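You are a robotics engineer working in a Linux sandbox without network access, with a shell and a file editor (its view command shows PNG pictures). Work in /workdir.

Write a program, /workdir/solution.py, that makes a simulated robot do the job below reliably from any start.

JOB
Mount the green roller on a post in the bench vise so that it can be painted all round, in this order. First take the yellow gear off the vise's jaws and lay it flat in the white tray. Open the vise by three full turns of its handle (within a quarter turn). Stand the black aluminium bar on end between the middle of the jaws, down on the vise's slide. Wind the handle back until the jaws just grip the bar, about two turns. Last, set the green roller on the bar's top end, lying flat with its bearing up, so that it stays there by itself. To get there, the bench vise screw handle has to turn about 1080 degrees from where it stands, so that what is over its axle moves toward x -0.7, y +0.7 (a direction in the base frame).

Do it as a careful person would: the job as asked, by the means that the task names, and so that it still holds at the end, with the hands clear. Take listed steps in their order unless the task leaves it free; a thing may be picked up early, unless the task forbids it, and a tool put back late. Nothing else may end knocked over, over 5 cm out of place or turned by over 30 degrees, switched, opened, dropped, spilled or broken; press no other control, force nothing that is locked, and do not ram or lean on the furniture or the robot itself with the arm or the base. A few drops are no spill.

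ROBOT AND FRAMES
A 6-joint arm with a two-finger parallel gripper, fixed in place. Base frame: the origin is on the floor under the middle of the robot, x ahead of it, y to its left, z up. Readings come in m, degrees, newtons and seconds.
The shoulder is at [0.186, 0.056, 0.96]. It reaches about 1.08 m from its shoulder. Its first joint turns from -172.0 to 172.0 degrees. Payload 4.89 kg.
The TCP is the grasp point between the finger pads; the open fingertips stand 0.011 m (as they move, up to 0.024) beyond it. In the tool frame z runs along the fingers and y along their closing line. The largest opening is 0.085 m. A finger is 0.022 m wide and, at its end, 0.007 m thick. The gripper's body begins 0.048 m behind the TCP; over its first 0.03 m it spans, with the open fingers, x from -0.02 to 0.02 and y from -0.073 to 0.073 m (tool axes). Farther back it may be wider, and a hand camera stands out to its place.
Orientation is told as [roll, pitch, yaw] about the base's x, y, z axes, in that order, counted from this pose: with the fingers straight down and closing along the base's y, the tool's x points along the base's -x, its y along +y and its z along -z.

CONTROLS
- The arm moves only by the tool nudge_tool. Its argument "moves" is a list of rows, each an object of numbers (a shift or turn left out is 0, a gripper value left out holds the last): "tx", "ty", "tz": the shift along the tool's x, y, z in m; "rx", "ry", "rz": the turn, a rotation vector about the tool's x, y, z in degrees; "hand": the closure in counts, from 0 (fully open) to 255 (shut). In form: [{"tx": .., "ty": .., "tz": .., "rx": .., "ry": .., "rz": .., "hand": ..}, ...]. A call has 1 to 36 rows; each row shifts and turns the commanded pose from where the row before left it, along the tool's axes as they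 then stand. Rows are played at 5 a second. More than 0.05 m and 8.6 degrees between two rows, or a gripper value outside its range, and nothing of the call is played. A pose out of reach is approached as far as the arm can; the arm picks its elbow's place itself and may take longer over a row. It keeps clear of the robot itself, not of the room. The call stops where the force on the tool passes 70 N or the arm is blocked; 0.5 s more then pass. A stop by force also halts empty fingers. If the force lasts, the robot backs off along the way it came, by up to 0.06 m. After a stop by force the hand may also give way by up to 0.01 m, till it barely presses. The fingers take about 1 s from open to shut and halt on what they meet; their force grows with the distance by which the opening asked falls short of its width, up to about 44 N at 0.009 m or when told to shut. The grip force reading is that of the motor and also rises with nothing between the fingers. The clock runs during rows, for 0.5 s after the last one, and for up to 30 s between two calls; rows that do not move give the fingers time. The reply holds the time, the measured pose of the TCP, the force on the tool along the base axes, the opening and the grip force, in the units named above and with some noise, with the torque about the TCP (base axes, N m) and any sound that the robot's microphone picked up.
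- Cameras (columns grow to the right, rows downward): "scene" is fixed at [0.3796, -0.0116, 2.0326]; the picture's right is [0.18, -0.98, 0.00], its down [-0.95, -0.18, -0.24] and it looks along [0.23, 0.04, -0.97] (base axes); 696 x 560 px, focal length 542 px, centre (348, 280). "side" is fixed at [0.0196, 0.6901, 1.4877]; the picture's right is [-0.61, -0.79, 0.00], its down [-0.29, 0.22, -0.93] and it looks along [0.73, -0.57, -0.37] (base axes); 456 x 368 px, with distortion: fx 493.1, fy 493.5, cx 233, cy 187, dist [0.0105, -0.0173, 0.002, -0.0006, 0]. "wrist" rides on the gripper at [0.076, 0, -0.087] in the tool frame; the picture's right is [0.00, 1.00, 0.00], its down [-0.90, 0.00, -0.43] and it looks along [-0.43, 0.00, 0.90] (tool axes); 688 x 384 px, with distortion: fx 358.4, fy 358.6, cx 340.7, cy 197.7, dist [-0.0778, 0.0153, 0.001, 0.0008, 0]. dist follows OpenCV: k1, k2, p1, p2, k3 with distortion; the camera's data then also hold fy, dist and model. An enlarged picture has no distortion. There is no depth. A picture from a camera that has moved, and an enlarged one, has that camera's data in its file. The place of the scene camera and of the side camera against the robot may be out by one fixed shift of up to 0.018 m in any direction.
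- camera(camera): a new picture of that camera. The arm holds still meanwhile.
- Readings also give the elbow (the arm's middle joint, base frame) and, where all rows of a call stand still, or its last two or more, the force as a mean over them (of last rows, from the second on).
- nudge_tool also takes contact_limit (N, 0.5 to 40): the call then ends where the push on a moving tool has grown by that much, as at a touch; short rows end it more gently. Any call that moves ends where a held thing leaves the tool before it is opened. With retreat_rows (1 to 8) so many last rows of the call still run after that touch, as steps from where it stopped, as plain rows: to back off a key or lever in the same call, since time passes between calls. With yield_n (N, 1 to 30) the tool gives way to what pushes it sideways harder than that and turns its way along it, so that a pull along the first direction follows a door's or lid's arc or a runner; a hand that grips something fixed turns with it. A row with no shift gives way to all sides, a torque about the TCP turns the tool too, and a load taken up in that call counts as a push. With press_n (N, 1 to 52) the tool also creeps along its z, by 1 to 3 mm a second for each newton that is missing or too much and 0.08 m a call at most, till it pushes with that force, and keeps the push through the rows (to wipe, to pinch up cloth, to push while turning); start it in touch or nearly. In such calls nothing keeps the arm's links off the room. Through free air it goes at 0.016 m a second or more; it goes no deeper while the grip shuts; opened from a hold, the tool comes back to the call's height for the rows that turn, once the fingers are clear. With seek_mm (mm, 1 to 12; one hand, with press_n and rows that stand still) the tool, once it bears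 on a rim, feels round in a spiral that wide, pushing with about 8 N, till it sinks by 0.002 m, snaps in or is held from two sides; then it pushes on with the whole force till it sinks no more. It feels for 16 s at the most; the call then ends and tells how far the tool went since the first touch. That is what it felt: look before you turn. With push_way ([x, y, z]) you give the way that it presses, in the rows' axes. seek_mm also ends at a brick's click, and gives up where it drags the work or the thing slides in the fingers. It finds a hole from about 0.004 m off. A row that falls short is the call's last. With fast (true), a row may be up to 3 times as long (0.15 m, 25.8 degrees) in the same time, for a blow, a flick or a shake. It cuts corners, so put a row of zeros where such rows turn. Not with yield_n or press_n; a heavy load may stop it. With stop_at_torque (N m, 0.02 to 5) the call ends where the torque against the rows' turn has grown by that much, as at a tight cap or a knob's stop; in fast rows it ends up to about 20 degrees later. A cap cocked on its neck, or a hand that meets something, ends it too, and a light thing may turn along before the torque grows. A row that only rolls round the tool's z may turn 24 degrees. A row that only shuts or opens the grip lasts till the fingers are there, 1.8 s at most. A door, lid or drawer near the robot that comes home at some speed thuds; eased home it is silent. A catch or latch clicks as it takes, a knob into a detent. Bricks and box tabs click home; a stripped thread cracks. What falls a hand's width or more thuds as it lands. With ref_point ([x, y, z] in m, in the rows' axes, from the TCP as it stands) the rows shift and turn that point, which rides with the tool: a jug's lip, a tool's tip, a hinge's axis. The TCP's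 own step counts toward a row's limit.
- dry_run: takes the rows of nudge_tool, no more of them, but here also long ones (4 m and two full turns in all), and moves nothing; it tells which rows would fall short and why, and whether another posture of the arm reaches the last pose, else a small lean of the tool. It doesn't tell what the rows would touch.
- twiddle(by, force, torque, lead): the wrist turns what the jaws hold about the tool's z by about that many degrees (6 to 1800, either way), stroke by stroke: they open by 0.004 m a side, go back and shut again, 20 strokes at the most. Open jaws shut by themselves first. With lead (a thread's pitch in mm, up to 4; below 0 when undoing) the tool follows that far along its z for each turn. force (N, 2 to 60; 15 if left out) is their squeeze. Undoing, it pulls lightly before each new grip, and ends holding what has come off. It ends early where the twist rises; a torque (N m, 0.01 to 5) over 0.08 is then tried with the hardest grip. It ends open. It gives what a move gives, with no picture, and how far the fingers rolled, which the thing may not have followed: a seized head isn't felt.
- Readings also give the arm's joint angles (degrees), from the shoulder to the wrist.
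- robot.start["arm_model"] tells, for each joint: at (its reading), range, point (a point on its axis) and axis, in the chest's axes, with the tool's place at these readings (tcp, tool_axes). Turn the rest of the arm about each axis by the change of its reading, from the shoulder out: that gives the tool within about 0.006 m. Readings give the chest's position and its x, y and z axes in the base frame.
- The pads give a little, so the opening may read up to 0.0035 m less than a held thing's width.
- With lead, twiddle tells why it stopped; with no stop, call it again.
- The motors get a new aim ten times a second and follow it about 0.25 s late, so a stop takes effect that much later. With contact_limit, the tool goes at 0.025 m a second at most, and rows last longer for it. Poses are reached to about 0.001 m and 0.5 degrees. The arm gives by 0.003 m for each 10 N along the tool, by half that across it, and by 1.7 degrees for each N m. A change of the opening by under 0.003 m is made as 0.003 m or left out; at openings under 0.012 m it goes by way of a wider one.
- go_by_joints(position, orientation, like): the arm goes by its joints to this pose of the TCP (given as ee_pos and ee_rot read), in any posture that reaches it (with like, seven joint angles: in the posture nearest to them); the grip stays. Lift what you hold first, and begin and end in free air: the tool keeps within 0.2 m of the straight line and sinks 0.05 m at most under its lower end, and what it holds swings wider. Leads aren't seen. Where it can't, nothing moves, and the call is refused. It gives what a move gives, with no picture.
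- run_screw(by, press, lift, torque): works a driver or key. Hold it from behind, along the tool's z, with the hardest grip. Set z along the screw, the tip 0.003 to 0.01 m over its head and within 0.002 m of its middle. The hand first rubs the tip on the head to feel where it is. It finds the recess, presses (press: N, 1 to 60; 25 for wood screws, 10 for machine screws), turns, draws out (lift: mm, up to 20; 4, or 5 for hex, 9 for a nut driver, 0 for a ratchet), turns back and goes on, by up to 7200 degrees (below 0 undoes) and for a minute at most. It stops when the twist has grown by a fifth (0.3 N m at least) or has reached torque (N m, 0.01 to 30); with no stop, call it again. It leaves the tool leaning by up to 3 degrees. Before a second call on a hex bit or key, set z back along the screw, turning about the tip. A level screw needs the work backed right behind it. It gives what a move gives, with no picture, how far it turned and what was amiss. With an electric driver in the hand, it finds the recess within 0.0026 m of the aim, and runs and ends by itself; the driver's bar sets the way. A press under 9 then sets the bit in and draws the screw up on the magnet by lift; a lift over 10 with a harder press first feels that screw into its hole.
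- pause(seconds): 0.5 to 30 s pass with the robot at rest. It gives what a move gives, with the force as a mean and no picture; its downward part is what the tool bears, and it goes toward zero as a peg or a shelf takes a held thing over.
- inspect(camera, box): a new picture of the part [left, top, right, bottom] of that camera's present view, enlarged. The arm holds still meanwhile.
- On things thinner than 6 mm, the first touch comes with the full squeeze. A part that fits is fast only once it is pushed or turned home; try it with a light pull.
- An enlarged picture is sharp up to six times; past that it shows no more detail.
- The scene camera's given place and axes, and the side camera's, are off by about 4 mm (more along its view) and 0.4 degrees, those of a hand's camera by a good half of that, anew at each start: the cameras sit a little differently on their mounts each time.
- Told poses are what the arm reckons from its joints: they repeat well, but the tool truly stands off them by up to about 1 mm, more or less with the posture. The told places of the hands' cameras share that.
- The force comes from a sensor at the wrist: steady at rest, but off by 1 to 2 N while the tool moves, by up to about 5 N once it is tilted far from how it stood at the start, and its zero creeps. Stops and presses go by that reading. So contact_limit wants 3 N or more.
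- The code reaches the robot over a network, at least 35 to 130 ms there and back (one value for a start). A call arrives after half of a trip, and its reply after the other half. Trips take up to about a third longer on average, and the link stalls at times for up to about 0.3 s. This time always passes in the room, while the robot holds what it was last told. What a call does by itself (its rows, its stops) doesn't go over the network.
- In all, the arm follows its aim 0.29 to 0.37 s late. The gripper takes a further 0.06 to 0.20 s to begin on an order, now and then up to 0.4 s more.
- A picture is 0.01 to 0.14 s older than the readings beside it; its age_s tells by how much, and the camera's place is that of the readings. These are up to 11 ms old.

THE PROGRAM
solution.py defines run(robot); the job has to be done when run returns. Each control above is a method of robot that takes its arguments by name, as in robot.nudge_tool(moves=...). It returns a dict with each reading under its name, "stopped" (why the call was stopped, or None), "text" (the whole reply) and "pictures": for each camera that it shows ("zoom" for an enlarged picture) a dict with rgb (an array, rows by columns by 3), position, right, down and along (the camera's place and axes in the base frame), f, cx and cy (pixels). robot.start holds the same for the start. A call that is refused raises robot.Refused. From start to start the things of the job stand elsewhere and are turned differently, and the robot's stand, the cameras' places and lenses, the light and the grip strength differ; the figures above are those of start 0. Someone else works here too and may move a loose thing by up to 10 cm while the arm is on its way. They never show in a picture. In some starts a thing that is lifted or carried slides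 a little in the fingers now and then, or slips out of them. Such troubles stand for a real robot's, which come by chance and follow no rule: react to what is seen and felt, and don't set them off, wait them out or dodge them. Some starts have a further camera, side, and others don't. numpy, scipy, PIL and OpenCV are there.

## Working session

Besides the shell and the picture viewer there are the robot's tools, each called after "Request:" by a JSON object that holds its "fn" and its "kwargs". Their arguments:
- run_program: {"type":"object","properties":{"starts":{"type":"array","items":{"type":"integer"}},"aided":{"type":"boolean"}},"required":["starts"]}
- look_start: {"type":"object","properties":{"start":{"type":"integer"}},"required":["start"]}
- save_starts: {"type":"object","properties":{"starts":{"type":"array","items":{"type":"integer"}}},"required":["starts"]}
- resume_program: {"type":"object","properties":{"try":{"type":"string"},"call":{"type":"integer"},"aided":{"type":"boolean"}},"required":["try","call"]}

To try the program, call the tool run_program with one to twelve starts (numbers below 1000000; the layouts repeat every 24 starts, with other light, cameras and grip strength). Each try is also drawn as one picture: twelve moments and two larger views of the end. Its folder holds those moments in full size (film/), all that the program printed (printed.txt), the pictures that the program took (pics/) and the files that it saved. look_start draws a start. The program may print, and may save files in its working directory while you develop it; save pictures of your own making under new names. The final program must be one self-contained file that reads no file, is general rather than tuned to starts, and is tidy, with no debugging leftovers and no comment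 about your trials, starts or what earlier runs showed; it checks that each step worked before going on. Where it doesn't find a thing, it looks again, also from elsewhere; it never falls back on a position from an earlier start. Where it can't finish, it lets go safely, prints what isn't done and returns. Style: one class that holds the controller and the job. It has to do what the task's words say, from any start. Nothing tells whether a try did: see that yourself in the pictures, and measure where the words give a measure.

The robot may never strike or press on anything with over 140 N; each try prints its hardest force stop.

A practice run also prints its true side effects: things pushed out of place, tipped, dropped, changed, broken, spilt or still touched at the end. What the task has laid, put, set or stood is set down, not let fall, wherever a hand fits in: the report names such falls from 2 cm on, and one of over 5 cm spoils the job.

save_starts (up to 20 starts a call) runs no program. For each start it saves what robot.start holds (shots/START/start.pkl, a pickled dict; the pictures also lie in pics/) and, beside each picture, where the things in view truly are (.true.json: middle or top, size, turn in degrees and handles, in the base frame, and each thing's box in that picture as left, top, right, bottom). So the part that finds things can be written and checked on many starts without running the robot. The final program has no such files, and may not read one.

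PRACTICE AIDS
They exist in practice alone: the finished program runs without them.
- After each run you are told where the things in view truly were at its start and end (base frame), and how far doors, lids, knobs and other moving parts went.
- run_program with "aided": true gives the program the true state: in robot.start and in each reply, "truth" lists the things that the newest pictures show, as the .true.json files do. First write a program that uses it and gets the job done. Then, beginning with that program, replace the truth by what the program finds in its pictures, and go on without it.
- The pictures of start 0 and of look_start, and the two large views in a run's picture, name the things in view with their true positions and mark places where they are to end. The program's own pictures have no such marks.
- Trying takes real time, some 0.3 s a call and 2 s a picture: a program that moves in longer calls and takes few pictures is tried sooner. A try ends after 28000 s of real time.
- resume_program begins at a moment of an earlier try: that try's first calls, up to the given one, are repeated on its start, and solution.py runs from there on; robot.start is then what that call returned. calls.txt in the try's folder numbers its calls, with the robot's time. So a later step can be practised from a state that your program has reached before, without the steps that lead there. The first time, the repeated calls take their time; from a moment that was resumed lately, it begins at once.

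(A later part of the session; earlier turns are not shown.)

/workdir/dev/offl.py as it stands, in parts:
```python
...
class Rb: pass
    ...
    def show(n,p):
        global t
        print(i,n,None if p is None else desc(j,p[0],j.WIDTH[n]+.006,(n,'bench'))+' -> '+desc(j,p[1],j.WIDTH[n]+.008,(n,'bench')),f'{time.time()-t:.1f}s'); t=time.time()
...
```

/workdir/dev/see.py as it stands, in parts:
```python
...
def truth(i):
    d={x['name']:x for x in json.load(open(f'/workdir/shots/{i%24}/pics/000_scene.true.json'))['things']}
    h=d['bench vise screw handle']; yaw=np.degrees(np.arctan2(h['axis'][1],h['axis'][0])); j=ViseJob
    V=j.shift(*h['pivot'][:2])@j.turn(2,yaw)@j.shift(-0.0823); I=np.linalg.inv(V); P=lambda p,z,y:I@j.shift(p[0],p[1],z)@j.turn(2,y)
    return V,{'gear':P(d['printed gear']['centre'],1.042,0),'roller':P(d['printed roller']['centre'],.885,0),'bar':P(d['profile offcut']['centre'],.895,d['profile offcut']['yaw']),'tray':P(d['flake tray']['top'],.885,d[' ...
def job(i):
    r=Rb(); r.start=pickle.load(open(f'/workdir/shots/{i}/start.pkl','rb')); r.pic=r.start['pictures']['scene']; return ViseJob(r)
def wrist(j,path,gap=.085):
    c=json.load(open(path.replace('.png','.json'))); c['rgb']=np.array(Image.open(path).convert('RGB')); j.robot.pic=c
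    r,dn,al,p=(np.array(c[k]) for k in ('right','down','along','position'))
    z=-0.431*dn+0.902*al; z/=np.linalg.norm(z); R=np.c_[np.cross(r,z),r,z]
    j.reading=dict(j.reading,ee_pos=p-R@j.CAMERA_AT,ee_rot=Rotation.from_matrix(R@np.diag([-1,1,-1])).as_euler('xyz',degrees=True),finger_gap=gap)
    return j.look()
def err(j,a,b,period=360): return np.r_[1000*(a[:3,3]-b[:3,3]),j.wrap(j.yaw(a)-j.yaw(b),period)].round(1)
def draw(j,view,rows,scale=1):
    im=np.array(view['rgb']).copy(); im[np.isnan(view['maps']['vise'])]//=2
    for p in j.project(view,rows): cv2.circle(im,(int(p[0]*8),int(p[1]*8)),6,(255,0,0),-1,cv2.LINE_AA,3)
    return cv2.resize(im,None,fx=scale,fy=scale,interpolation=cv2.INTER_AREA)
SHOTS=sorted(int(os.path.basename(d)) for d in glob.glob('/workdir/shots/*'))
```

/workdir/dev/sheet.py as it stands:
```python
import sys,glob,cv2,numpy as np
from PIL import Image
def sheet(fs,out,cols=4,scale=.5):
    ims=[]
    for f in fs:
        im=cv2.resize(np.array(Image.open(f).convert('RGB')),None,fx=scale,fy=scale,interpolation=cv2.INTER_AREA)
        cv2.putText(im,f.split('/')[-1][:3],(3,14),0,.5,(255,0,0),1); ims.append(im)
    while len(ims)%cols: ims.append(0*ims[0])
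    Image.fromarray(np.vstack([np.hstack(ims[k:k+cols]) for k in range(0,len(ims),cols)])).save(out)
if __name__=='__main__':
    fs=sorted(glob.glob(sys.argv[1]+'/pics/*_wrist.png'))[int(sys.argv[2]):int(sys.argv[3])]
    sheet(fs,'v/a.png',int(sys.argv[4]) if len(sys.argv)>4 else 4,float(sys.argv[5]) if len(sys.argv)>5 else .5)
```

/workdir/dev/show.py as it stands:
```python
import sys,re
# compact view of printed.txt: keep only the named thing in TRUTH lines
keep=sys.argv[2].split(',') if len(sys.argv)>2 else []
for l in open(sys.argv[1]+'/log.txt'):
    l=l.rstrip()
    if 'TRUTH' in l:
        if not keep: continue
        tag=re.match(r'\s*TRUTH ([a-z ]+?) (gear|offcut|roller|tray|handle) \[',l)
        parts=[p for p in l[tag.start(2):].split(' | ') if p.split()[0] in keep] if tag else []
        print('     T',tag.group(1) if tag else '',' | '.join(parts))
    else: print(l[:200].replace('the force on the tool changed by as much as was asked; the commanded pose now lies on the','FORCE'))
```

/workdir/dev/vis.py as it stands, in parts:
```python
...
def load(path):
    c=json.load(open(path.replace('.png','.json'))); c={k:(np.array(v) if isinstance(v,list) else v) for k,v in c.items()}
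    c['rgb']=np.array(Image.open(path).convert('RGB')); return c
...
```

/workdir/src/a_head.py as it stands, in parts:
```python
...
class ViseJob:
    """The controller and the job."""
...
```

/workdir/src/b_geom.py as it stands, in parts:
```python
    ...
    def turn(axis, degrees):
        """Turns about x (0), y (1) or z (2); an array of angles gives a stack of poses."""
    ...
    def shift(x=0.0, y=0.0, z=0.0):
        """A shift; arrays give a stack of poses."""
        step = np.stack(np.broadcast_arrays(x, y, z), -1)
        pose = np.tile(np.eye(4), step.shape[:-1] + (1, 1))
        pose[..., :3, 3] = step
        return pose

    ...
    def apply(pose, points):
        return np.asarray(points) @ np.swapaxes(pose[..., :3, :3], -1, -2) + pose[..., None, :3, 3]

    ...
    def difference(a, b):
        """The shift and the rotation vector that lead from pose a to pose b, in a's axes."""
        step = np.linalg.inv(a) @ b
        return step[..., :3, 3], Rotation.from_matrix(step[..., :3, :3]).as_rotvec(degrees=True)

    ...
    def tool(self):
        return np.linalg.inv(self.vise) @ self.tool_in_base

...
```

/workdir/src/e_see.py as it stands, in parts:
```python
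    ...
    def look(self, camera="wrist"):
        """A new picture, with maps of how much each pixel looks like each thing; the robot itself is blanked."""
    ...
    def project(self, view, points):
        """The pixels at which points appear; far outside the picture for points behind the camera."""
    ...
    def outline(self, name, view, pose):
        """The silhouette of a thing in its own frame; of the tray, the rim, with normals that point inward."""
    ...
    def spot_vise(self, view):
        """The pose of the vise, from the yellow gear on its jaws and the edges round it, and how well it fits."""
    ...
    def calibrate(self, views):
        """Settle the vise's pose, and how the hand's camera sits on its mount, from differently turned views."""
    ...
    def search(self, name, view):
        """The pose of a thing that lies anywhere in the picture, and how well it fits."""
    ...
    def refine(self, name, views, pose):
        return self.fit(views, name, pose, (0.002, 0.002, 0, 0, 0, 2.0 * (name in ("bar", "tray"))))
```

View /workdir/v/a.png

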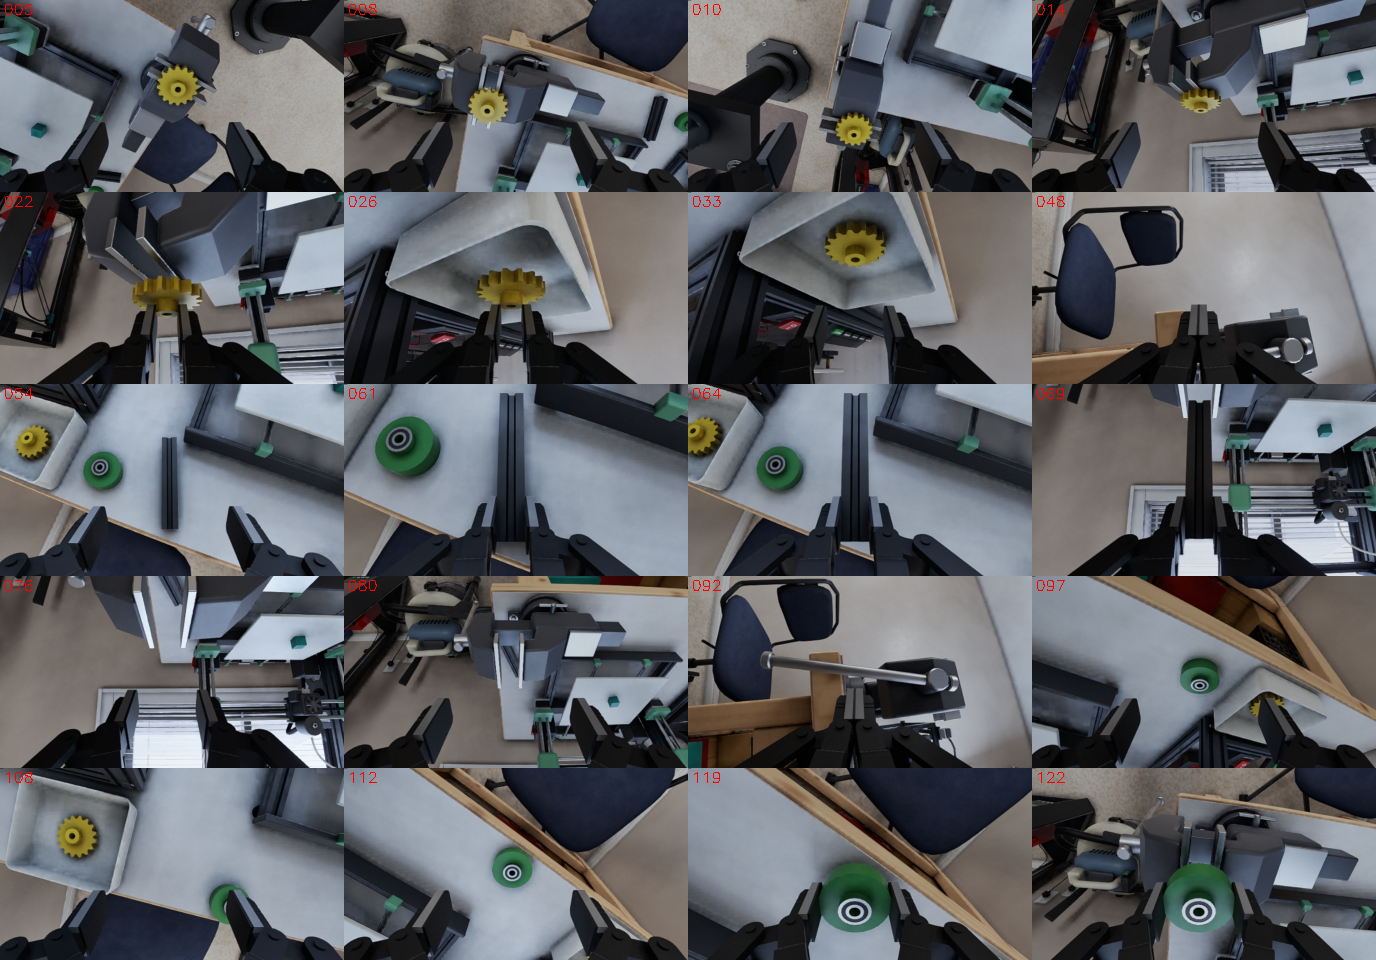

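```bash
cd /workdir && cat > dev/t.py <<'E'
import sys; sys.path.insert(0,'/workdir/dev')
from see import *
ims=[]
for i in (1,5,17):
    run=f'runs/011_start{i}'; j=job(i); T,th=truth(i); j.vise=T; j.things=dict(th)
    fs=sorted(glob.glob(run+'/pics/*_wrist.png')); v=wrist(j,fs[5])
    P=th['gear']; a=draw(j,v,j.apply(P,j.outline('gear',v,P)[:,:3]))
    m=np.uint8(np.nan_to_num(v['maps']['gear'],nan=.3)*127)
    c=j.project(v,P[None,:3,3])[0].astype(int); s=np.s_[c[1]-70:c[1]+70,c[0]-80:c[0]+80]
    ims.append(cv2.resize(np.vstack([a[s],np.dstack([m[s]]*3)]),None,fx=2.5,fy=2.5))
    print(j.search('gear',v), err(j,j.refine('gear',[v],P)[0],P), j.refine('gear',[v],P)[1])
Image.fromarray(np.hstack(ims)).save('v/a.png')
E
python3 dev/t.py
```

```text
(array([[1.    , 0.    , 0.    , 0.0095],
       [0.    , 1.    , 0.    , 0.0041],
       [0.    , 0.    , 1.    , 1.042 ],
       [0.    , 0.    , 0.    , 1.    ]]), np.float64(0.4300536139536712)) [ 2.  -1.6  0.   0. ] 0.5709145756091102
(array([[1.    , 0.    , 0.    , 0.0047],
       [0.    , 1.    , 0.    , 0.0001],
       [0.    , 0.    , 1.    , 1.042 ],
       [0.    , 0.    , 0.    , 1.    ]]), np.float64(0.8003916336318194)) [ 1.3 -5.   0.   0. ] 0.80046967328605
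(array([[1.    , 0.    , 0.    , 0.0139],
       [0.    , 1.    , 0.    , 0.0061],
       [0.    , 0.    , 1.    , 1.042 ],
       [0.    , 0.    , 0.    , 1.    ]]), np.float64(0.3718087471137613)) [ 4.9 -1.2  0.   0. ] 0.5860726308014433
```

View /workdir/v/a.png

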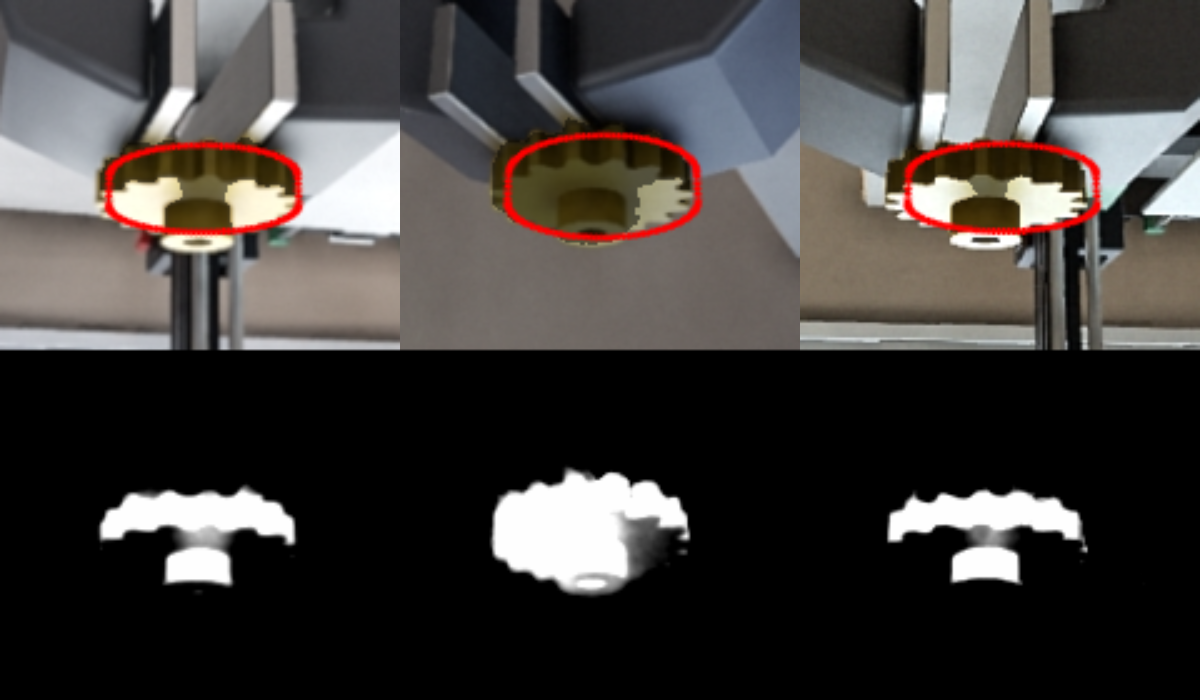

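```bash
cd /workdir && for i in 5 12 1; do echo == $i; python3 dev/show.py runs/011_start$i offcut | grep -E "INHAND|T (left|standing|opened)" | cut -c1-170; done; python3 - <<'E'
import sys; sys.path.insert(0,'/workdir/dev')
from sheet import *
fs=[]
for i in (1,4,12,17,20):
    a=sorted(glob.glob(f'runs/011_start{i}/pics/*_wrist.png')); print(i,[f.split('/')[-1][:3] for f in a])
E
```

```text
== 5
     T opened offcut [-0.3967  0.02    0.895 ] yaw 110 tilt 0 
     T left offcut [-0.3967  0.02    0.895 ] yaw 110 tilt 0 
     T gripped offcut [-0.3977  0.02    0.895 ] yaw 110 tilt 0  INHAND [ 0.0276 -0.0007  0.0452] [0.885, 0.905]
     T lifted offcut [-0.3967  0.02    0.954 ] yaw 110 tilt 0  INHAND [ 0.0273 -0.      0.0448] [0.944, 0.964]
     T carried offcut [0.0143 0.003  1.115 ] yaw 88 tilt 96  INHAND [ 0.0258 -0.      0.0485] [1.054, 1.175]
     T touch offcut [0.0143 0.005  1.026 ] yaw 91 tilt 96  INHAND [ 0.0251 -0.0001  0.0489] [0.965, 1.086]
     T opened offcut [0.0133 0.105  0.895 ] yaw -70 tilt 90 
     T left offcut [0.0133 0.105  0.895 ] yaw -70 tilt 90 
     T standing offcut [0.0133 0.105  0.895 ] yaw -70 tilt 90 
     T opened offcut [0.0133 0.105  0.895 ] yaw -70 tilt 90 
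     T left offcut [0.0133 0.105  0.895 ] yaw -70 tilt 90 
== 12
     T opened offcut [-0.2487  0.029   0.895 ] yaw -34 tilt 0 
     T left offcut [-0.2487  0.029   0.895 ] yaw -34 tilt 0 
     T gripped offcut [-0.2487  0.029   0.895 ] yaw -34 tilt 0  INHAND [-0.0263  0.0001  0.0122] [0.885, 0.905]
     T lifted offcut [-0.2557  0.025   0.899 ] yaw -34 tilt 1  INHAND [-0.0265  0.0006  0.0124] [0.889, 0.91]
     T carried offcut [-0.2997 -0.001   0.895 ] yaw -34 tilt 0  INHAND [-0.0265  0.0008  0.0172] [0.885, 0.905]
     T touch offcut [-0.2997 -0.001   0.895 ] yaw -34 tilt 0  INHAND [-0.0265  0.0008  0.0172] [0.885, 0.905]
     T opened offcut [-0.2997 -0.001   0.895 ] yaw -34 tilt 0 
     T left offcut [-0.2997 -0.001   0.895 ] yaw -34 tilt 0 
     T gripped offcut [-0.2997 -0.001   0.896 ] yaw -34 tilt 0  INHAND [0.0402 0.0008 0.0243] [0.885, 0.906]
     T lifted offcut [-0.2997 -0.001   0.929 ] yaw -34 tilt 1  INHAND [0.0406 0.0003 0.0242] [0.918, 0.939]
     T carried offcut [ 0.0133 -0.001   1.117 ] yaw 82 tilt 90  INHAND [0.0399 0.0001 0.0251] [1.057, 1.177]
     T touch offcut [0.0133 0.     1.025 ] yaw 109 tilt 91  INHAND [0.0421 0.0002 0.0247] [0.965, 1.085]
     T opened offcut [0.0133 0.001  1.025 ] yaw -90 tilt 90 
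     T left offcut [0.0133 0.001  1.025 ] yaw -90 tilt 90 
     T standing offcut [0.0133 0.001  1.025 ] yaw -90 tilt 90 
== 1
     T opened offcut [-0.2637  0.018   0.895 ] yaw -42 tilt 0 
     T left offcut [-0.2637  0.018   0.895 ] yaw -42 tilt 0 
     T gripped offcut [-0.1997  0.01    0.895 ] yaw -41 tilt 0  INHAND [-0.0481  0.0015  0.0066] [0.885, 0.905]
     T lifted offcut [-0.2077  0.009   0.898 ] yaw -41 tilt 0  INHAND [-0.0486  0.0014  0.0067] [0.888, 0.909]
     T carried offcut [-0.2987  0.001   0.9   ] yaw -41 tilt 0  INHAND [-0.0484  0.0014  0.0059] [0.889, 0.91]
     T touch offcut [-0.2987  0.001   0.895 ] yaw -41 tilt 0  INHAND [-0.0487  0.0014  0.0063] [0.885, 0.905]
     T opened offcut [-0.2987  0.001   0.895 ] yaw -41 tilt 0 
     T left offcut [-0.2987  0.001   0.895 ] yaw -41 tilt 0 
     T gripped offcut [-0.2987  0.002   0.895 ] yaw -40 tilt 0  INHAND [0.0368 0.001  0.0322] [0.885, 0.905]
     T lifted offcut [-0.2977  0.002   0.913 ] yaw -41 tilt 0  INHAND [0.0371 0.0012 0.032 ] [0.902, 0.923]
     T carried offcut [0.0143 0.003  1.116 ] yaw -91 tilt 93  INHAND [ 0.0357 -0.0009  0.0349] [1.055, 1.176]
     T touch offcut [0.0143 0.004  1.025 ] yaw -91 tilt 93  INHAND [ 0.0365 -0.0011  0.036 ] [0.965, 1.086]
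     T opened offcut [0.0143 0.006  1.025 ] yaw -90 tilt 90 
     T left offcut [0.0143 0.006  1.025 ] yaw -90 tilt 90 
     T standing offcut [0.0143 0.006  1.025 ] yaw -90 tilt 90 
     T opened offcut [0.0103 0.006  1.025 ] yaw -90 tilt 90 
     T left offcut [0.0103 0.006  1.025 ] yaw -90 tilt 90 
1 ['000', '002', '005', '008', '010', '015', '023', '027', '034', '049', '055', '064', '069', '076', '079', '082', '087', '089', '093', '100', '103', '108', '115', '119', '133', '139', '146', '149', '155', '160']
4 ['000', '002', '005', '008', '010', '014', '022', '027', '034', '049', '056', '063', '066', '069', '072', '075', '079', '090', '094', '101', '104', '109', '116', '120', '133', '137', '145', '148', '154', '159']
12 ['000', '002', '005', '008', '010', '015', '023', '027', '034', '049', '055', '062', '065', '068', '073', '075', '079', '086', '089', '092', '099', '103', '115', '121', '132', '136', '143', '146', '149', '152', '156', '163', '166', '169', '172']
17 ['000', '002', '005', '008', '010', '015', '023', '027', '034', '047', '052', '059', '062', '066', '073', '077', '091', '097', '104', '107', '113', '118']
20 ['000', '002', '005', '008', '010', '014', '022', '026', '033', '048', '054', '061', '064', '069', '076', '080', '093', '099', '106', '109', '115', '120']
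```

```bash
cd /workdir && python3 - <<'E'
import sys; sys.path.insert(0,'/workdir/dev')
from sheet import *
L={1:(100,103,108,115,119,160),12:(86,89,92,99,103,146),17:(59,62,66,73,77,118),20:(61,64,69,76,80,120)}
fs=[f'runs/011_start{i}/pics/{L[i][k]:03d}_wrist.png' for k in range(6) for i in L]
sheet(fs,'v/a.png',4,.5)
E
```

```text
(no output)
```

View /workdir/v/a.png

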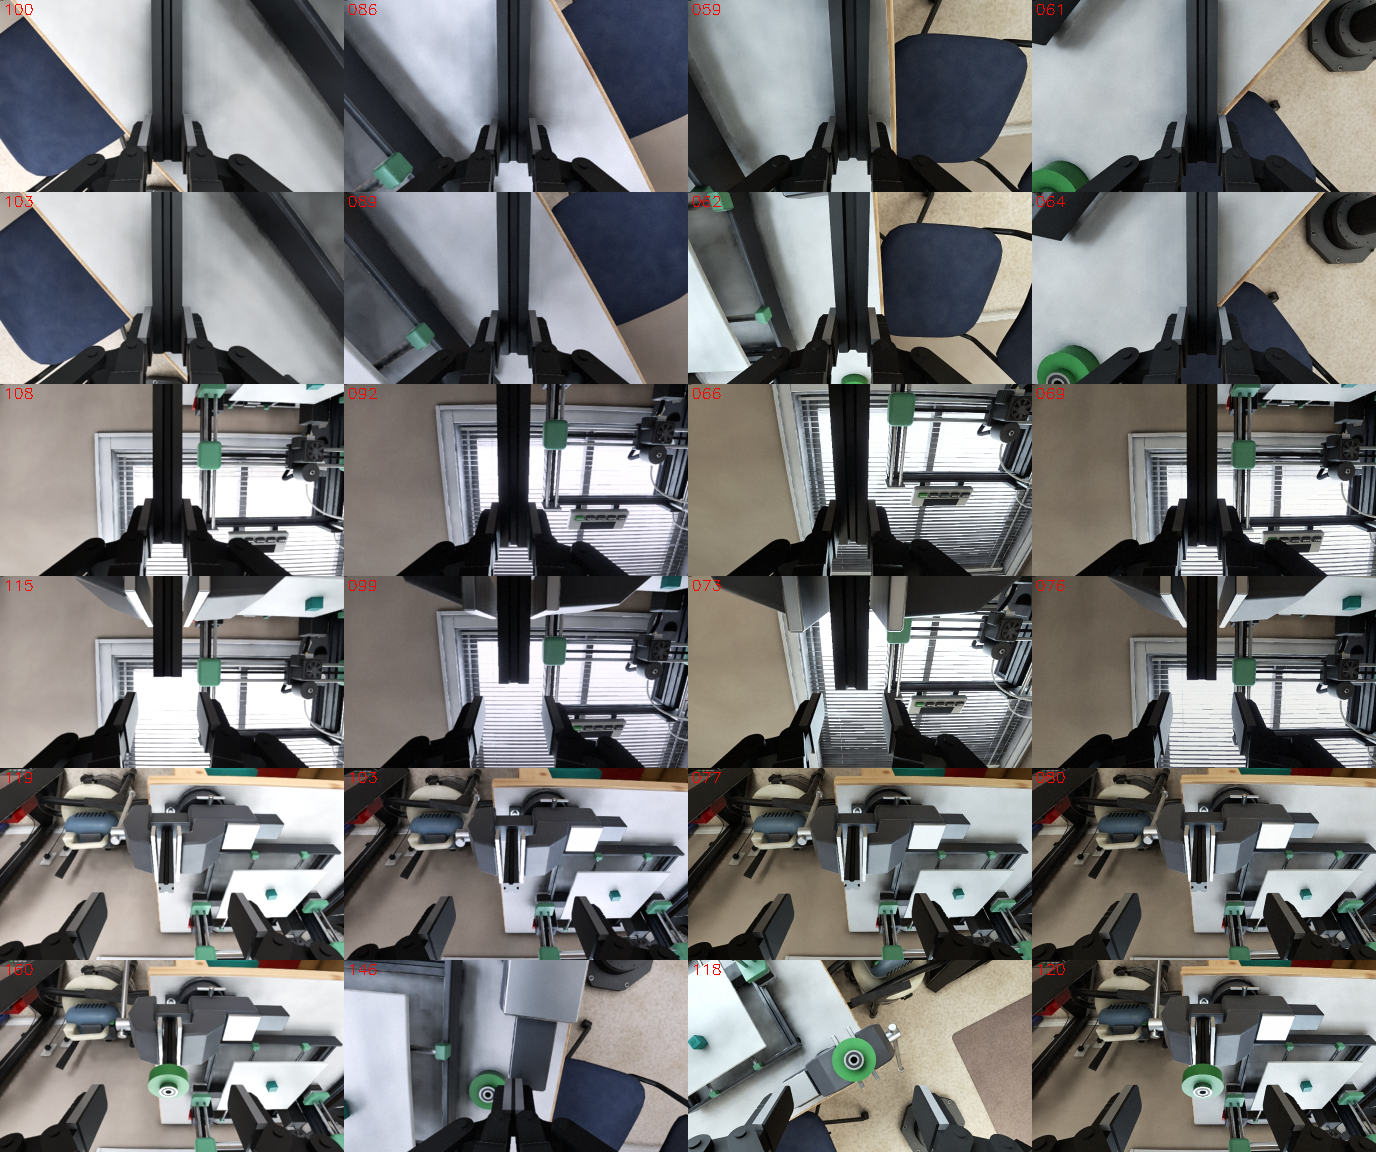

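```bash
cd /workdir && cat > dev/t.py <<'E'
import sys; sys.path.insert(0,'/workdir/dev')
from see import *
import re
def sample(self, view, name, points):
    column, row = np.moveaxis(self.project(view, points), -1, 0)
    return map_coordinates(view["maps"][name], [row, column], order=ORD, cval=np.nan, prefilter=False)
ViseJob.sample=sample
L={1:(100,103,108),12:(86,89,92),17:(59,62,66),20:(61,64,69),5:(61,64,69),4:(90,94,101)}
for ORD,mode in ((1,'log'),(2,'lin')):
  for i in L:
    run=f'runs/011_start{i}'; j=job(i); T,th=truth(i); j.vise=T
    rows=[l for l in os.popen(f'python3 dev/show.py {run} offcut') if 'INHAND' in l]
    g=[k for k,l in enumerate(rows) if 'gripped' in l][-1]; rows=rows[g:g+3]
    num=lambda l:[float(x) for x in re.findall(r'-?\d+\.?\d*',l)]
    a=num(rows[0]); out=[i]
    if i==4: L[4]=[int(os.path.basename(f)[:3]) for f in sorted(glob.glob(run+'/pics/*_wrist.png'))][19:22]
    for k,n in enumerate(L[i]):
        v=wrist(j,f'{run}/pics/{n:03d}_wrist.png',.02)
        if mode=='lin':
            m=-cv2.GaussianBlur(np.float32(v['rgb']).mean(2)/255,(0,0),.7)*2; m[np.isnan(v['maps']['bar'])]=np.nan; v['maps']['bar']=m
        if k==0: G=np.linalg.inv(j.tool)@j.shift(*a[:3])@j.turn(2,a[3])
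        P=j.tool@G; t=time.time()
        for _ in range(2): P,q=j.fit([v],'bar',P,(.002,.0007,.002,0,2,.5))
        H=np.linalg.inv(j.tool)@P; b=num(rows[k])
        out.append(f'| {(1000*(H[:3,3]-b[5:8])).round(1)} ax {np.degrees(np.arccos(abs(P[2,0]))):.1f} true {b[4]:.0f} rel {j.difference(G,H)[1][1:].round(1)} q{q:.2f}')
    print(*out,f'{time.time()-t:.1f}s')
E
python3 dev/t.py
```

```text
1 | [-8.8 -3.1  5.3] ax 77.9 true 0 rel [12.1 -0.3] q0.80 | [-3.8 -3.4  7.8] ax 87.0 true 0 rel [-3.  -1.2] q0.85 | [-3.2 -1.2  8.5] ax 6.8 true 93 rel [-6.6 -0.9] q0.96 1.8s
12 | [ 0.9 -1.3  4.8] ax 82.0 true 0 rel [8.  0.4] q0.70 | [-6.1 -0.8  9.8] ax 84.8 true 1 rel [5.  0.8] q0.87 | [-3.1 -0.6  8.2] ax 10.3 true 90 rel [10.   0.7] q0.95 2.4s
17 | [-11.5  -3.6   6.5] ax 82.9 true 0 rel [7.1 0.9] q0.74 | [-13.   -3.2   8. ] ax 82.1 true 0 rel [7.6 1.3] q0.74 | [-10.7  -3.3   8.5] ax 5.4 true 90 rel [4.6 1.6] q0.87 1.9s
20 | [ 0.4 -0.3  0.9] ax 86.9 true 0 rel [-3.1  0.2] q0.74 | [-2.5 -0.1  3.6] ax 88.1 true 0 rel [-1.8  0.3] q0.80 | [-3.6  0.1  6.7] ax 5.8 true 92 rel [-6.1  0.7] q0.97 1.7s
5 | [ 2.8 -1.9  2.1] ax 85.9 true 0 rel [ 4.1 -0.6] q0.76 | [ 1.2 -2.4  5.4] ax 89.1 true 0 rel [ 0.9 -0.4] q0.79 | [ 1.3 -2.5  6.8] ax 8.7 true 96 rel [ 8.7 -0.1] q0.96 1.8s
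4 | [-1.   1.1 -0.2] ax 80.4 true 180 rel [-9.6  0.3] q0.65 | [-5.3  0.3  5.2] ax 83.5 true 179 rel [-6.4  0.4] q0.58 | [-2.2  0.3  1.8] ax 2.5 true 88 rel [-2.5  0.3] q0.97 1.6s
1 | [ 2.1 -3.2  2.7] ax 84.5 true 0 rel [-5.5 -0.7] q0.57 | [-3.2 -3.2  7.1] ax 87.0 true 0 rel [-2.9 -0.8] q0.65 | [-2.4 -1.1  6.2] ax 2.4 true 93 rel [-2.2 -0.8] q0.79 2.0s
12 | [-4.7 -1.3  5.3] ax 89.7 true 0 rel [-0.3  0.2] q0.46 | [-4.7 -0.8  7.6] ax 86.0 true 1 rel [3.8 0.3] q0.67 | [-4.9 -0.7  8.2] ax 7.3 true 90 rel [7.  0.9] q0.77 2.1s
17 | [-15.6  -3.6   7.4] ax 80.1 true 0 rel [9.9 0.8] q0.41 | [-12.7  -3.4   7.7] ax 82.4 true 0 rel [7.3 0.7] q0.68 | [-10.3  -3.8   7.2] ax 6.0 true 90 rel [5.4 0.7] q0.74 1.6s
20 | [ 2.  -0.2 -0.7] ax 86.3 true 0 rel [-3.7  0.3] q0.44 | [-2.9 -0.5  4.3] ax 86.5 true 0 rel [-3.4  0.6] q0.49 | [-3.   0.7  5.7] ax 4.8 true 92 rel [-5.1 -0.2] q0.72 1.5s
5 | [ 3.7 -1.9  1.2] ax 84.7 true 0 rel [ 5.3 -0.5] q0.44 | [ 0.9 -2.4  5.5] ax 90.0 true 0 rel [-0.  -0.1] q0.59 | [-1.3 -2.6  7.8] ax 3.8 true 96 rel [ 3.7 -0.5] q0.71 1.7s
4 | [ 1.4  1.3 -3.1] ax 76.8 true 180 rel [-13.2   0.8] q0.48 | [-2.3  0.3  2. ] ax 79.5 true 179 rel [-10.4   0.4] q0.42 | [-1.7 -0.1  1. ] ax 3.0 true 88 rel [-2.9 -0.3] q0.74 2.7s
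```

```bash
cd /workdir && cat > dev/t.py <<'E'
import sys; sys.path.insert(0,'/workdir/dev')
from see import *
import re
L={1:(100,103,108),12:(86,89,92),17:(59,62,66),20:(61,64,69),5:(61,64,69)}
ims=[]
for i,k in ((12,1),(12,2),(17,2),(5,2)):
    run=f'runs/011_start{i}'; j=job(i); T,th=truth(i); j.vise=T
    rows=[l for l in os.popen(f'python3 dev/show.py {run} offcut') if 'INHAND' in l]
    g=[k for k,l in enumerate(rows) if 'gripped' in l][-1]; rows=rows[g:g+3]
    num=lambda l:[float(x) for x in re.findall(r'-?\d+\.?\d*',l)]
    a=num(rows[0]); v=wrist(j,f'{run}/pics/{L[i][0]:03d}_wrist.png',.02); G=np.linalg.inv(j.tool)@j.shift(*a[:3])@j.turn(2,a[3])
    v=wrist(j,f'{run}/pics/{L[i][k]:03d}_wrist.png',.02); P=j.tool@G
    im=np.uint8(255*(np.array(v['rgb'])/255)**.6); im[np.isnan(v['maps']['bar'])]//=np.array([1,2,2],np.uint8)
    im=cv2.resize(im,None,fx=2.5,fy=2.5,interpolation=cv2.INTER_CUBIC)
    for p in (j.project(v,j.apply(P,j.outline('bar',v,P)[:,:3]))+.5)*2.5-.5: cv2.circle(im,(int(p[0]*8),int(p[1]*8)),8,(0,255,0),-1,cv2.LINE_AA,3)
    ims.append(im[:,680:1020])
Image.fromarray(np.hstack(ims)).save('v/a.png')
E
python3 dev/t.py
```

```text
(no output)
```

View /workdir/v/a.png

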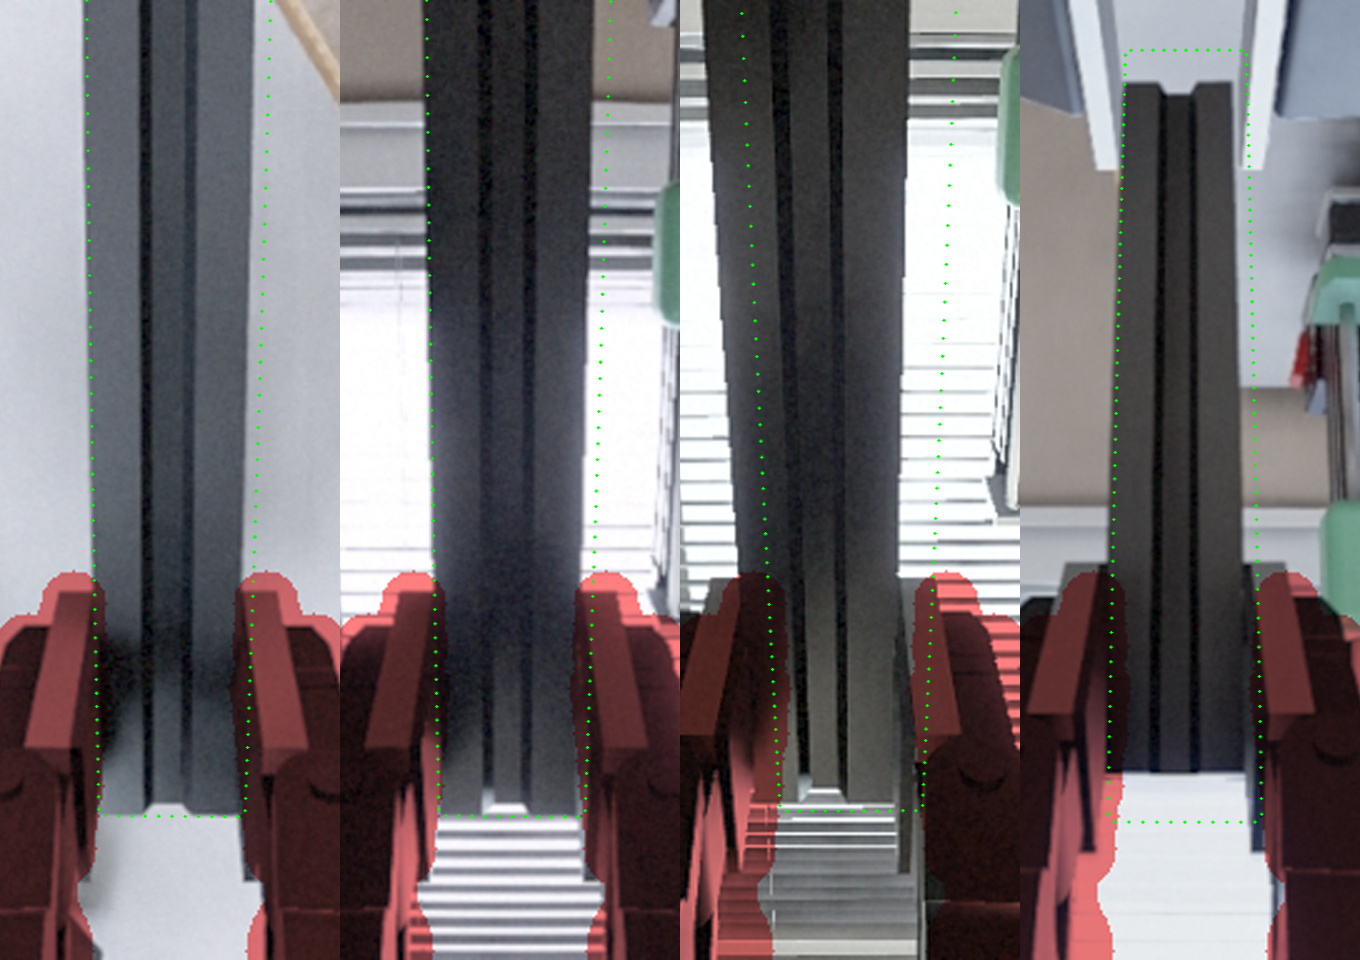

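```bash
cd /workdir && cat runs/011_start12/pics/089_wrist.json | tr -d ' \n'; echo; cat > dev/t.py <<'E'
import sys; sys.path.insert(0,'/workdir/dev')
from see import *
for i in SHOTS[:24:2]:
    j=job(i); c=j.robot.start['pictures']['wrist']; E=np.eye(4); E[:3]=np.transpose([c[k] for k in ('right','down','along','position')])
    M=np.linalg.inv(j.tool_in_base)@E
    print(i,M[:3,3],M[:3,2],M[:3,0],c['rgb'].shape,c['f'],c['cx'],c['cy'],c.get('dist'),c.get('model'))
print([x for x in json.load(open('shots/12/pics/000_scene.true.json'))['things'] if 'offcut' in x['name']])
E
python3 dev/t.py
```

```text
{"position":[0.5599,-0.4861,1.0446],"right":[0.5606,0.828,0.0035],"down":[0.7974,-0.5411,0.2674],"along":[0.2232,-0.1471,-0.9636],"f":358.4,"cx":340.7,"cy":197.7,"fy":358.6,"dist":[-0.0778,0.0153,0.001,0.0008,0],"model":"radial","age_s":0.034}
0 [ 0.0755  0.0005 -0.0871] [-0.431  -0.0009  0.9024] [-0.0002  1.      0.0009] (384, 688, 3) 358.4 340.7 197.7 [-0.0778  0.0153  0.001   0.0008  0.    ] radial
2 [ 0.0755 -0.0002 -0.0871] [-0.4311 -0.0013  0.9023] [0.0007 1.     0.0017] (384, 688, 3) 358.4 340.7 197.7 [-0.0778  0.0153  0.001   0.0008  0.    ] radial
4 [ 0.0755  0.0007 -0.087 ] [-0.4303  0.0003  0.9026] [-0.0003  1.     -0.0005] (384, 688, 3) 358.4 340.7 197.7 [-0.0778  0.0153  0.001   0.0008  0.    ] radial
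6 [ 0.0764  0.0003 -0.0868] [-0.429  -0.0019  0.9033] [-0.0012  1.      0.0015] (384, 688, 3) 358.4 340.7 197.7 [-0.0778  0.0153  0.001   0.0008  0.    ] radial
8 [ 0.0754 -0.0006 -0.0872] [-0.4324 -0.002   0.9017] [-0.0006  1.      0.0019] (384, 688, 3) 358.4 340.7 197.7 [-0.0778  0.0153  0.001   0.0008  0.    ] radial
10 [ 0.0762 -0.0002 -0.0871] [-0.4311  0.0006  0.9023] [-0.0006  1.     -0.0009] (384, 688, 3) 358.4 340.7 197.7 [-0.0778  0.0153  0.001   0.0008  0.    ] radial
12 [ 0.0754 -0.0004 -0.0871] [-0.4302  0.001   0.9028] [-0.0001  1.     -0.0011] (384, 688, 3) 358.4 340.7 197.7 [-0.0778  0.0153  0.001   0.0008  0.    ] radial
14 [ 0.0763 -0.0004 -0.0871] [-0.4316  0.0015  0.9021] [ 0.0007  1.     -0.0014] (384, 688, 3) 358.4 340.7 197.7 [-0.0778  0.0153  0.001   0.0008  0.    ] radial
16 [ 0.0749  0.0001 -0.0871] [-0.4301  0.0012  0.9028] [ 0.0002  1.     -0.001 ] (384, 688, 3) 358.4 340.7 197.7 [-0.0778  0.0153  0.001   0.0008  0.    ] radial
18 [ 0.0757  0.0002 -0.0872] [-0.4314  0.0025  0.9022] [ 0.0009  1.     -0.0024] (384, 688, 3) 358.4 340.7 197.7 [-0.0778  0.0153  0.001   0.0008  0.    ] radial
20 [ 0.0761  0.0006 -0.087 ] [-0.4306  0.0007  0.9026] [-0.0005  1.     -0.0011] (384, 688, 3) 358.4 340.7 197.7 [-0.0778  0.0153  0.001   0.0008  0.    ] radial
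22 [ 0.0755 -0.0001 -0.087 ] [-0.4295  0.      0.9031] [-0.0001  1.     -0.0001] (384, 688, 3) 358.4 340.7 197.7 [-0.0778  0.0153  0.001   0.0008  0.    ] radial
[{'name': 'profile offcut', 'centre': [0.522, -0.524, 0.895], 'size': [0.12, 0.02, 0.02], 'yaw': 146.0, 'tilt': 0, 'foot_top_z': [0.885, 0.905], 'box': [224, 299, 288, 327]}]
```

```bash
cd /workdir && cat > dev/t.py <<'E'
import sys; sys.path.insert(0,'/workdir/dev')
from see import *
import re
L={1:(100,103,108),12:(86,89,92),17:(59,62,66),20:(61,64,69),5:(61,64,69)}
for i in L:
    run=f'runs/011_start{i}'; j=job(i); T,th=truth(i); V,q=j.spot_vise(j.look('scene')); j.vise=V
    fs=sorted(glob.glob(run+'/pics/*_wrist.png')); vs=[wrist(j,f) for f in fs[2:5]]
    j.vise=V@j.spot_vise(vs[0])[0]; j.calibrate(vs); print(i,'mount',j.difference(np.eye(4),j.mounts['wrist']),err(j,j.vise,T)); j.vise=T
    rows=[l for l in os.popen(f'python3 dev/show.py {run} offcut') if 'INHAND' in l]
    g=[k for k,l in enumerate(rows) if 'gripped' in l][-1]; rows=rows[g:g+3]
    num=lambda l:[float(x) for x in re.findall(r'-?\d+\.?\d*',l)]
    a=num(rows[0]); v=wrist(j,f'{run}/pics/{L[i][0]:03d}_wrist.png',.02); G=np.linalg.inv(j.tool)@j.shift(*a[:3])@j.turn(2,a[3])
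    for k in (1,2):
        v=wrist(j,f'{run}/pics/{L[i][k]:03d}_wrist.png',.02); P=j.tool@G; g=np.float32(v['rgb']).mean(2); out=[]
        for r in range(10,230,30):
            p=g[r-6:r+7].mean(0); d=np.diff(p); l=290+np.argmin(d[290:335]); m=345+np.argmax(d[345:390])
            c=lambda n:(np.abs(d[n-2:n+3])*np.arange(n-2,n+3)).sum()/np.abs(d[n-2:n+3]).sum()+.5
            xs=np.linspace(-.06,.06,200); A,B=(j.project(v,j.apply(P,np.c_[xs,0*xs+s,0*xs+.01])) for s in(-.01,.01)); n=np.abs(A[:,1]-r).argmin()
            out.append((c(m)-c(l))/abs(A[n,0]-B[n,0]))
        print('   ',np.array(out).round(3))
E
python3 dev/t.py
```

```text
1 mount (array([ 0.0008,  0.0009, -0.0015]), array([0.1495, 0.2061, 0.0715])) [ 0.7  1.6  0.  -0.3]
    [0.991 0.99  0.995 0.994 0.995 0.991 0.99  0.989]
    [0.951 0.955 0.957 0.958 0.961 0.967 0.962 0.955]
12 mount (array([-0.0014, -0.0013, -0.0051]), array([0.3526, 0.108 , 0.1623])) [-0.8  1.4  0.  -0.4]
    [0.979 0.983 0.985 0.98  0.979 0.982 0.984 0.98 ]
    [0.981 0.981 0.983 0.977 0.973 0.97  0.965 0.973]
17 mount (array([ 0.0022,  0.0014, -0.003 ]), array([ 0.1   ,  0.2242, -0.028 ])) [-0.2  1.6  0.   0.1]
    [0.679 0.678 0.678 0.678 0.676 1.001 1.004 1.004]
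    [0.402 0.683 0.676 0.678 0.676 0.998 1.    1.   ]
20 mount (array([-0.0002,  0.0019,  0.0009]), array([ 0.1462, -0.0535, -0.0011])) [0.8 0.8 0.  0.3]
    [1.002 0.673 0.671 0.998 1.    0.997 1.003 0.996]
    [0.973 0.981 0.979 0.98  0.983 0.987 0.982 0.986]
5 mount (array([ 0.0016,  0.0026, -0.0029]), array([ 0.0056,  0.1577, -0.0161])) [-1.  -1.3  0.   0.2]
    [0.55  0.989 0.985 0.985 0.982 0.985 0.982 0.989]
    [1.32  1.142 0.922 0.934 0.944 0.954 0.961 0.963]
```

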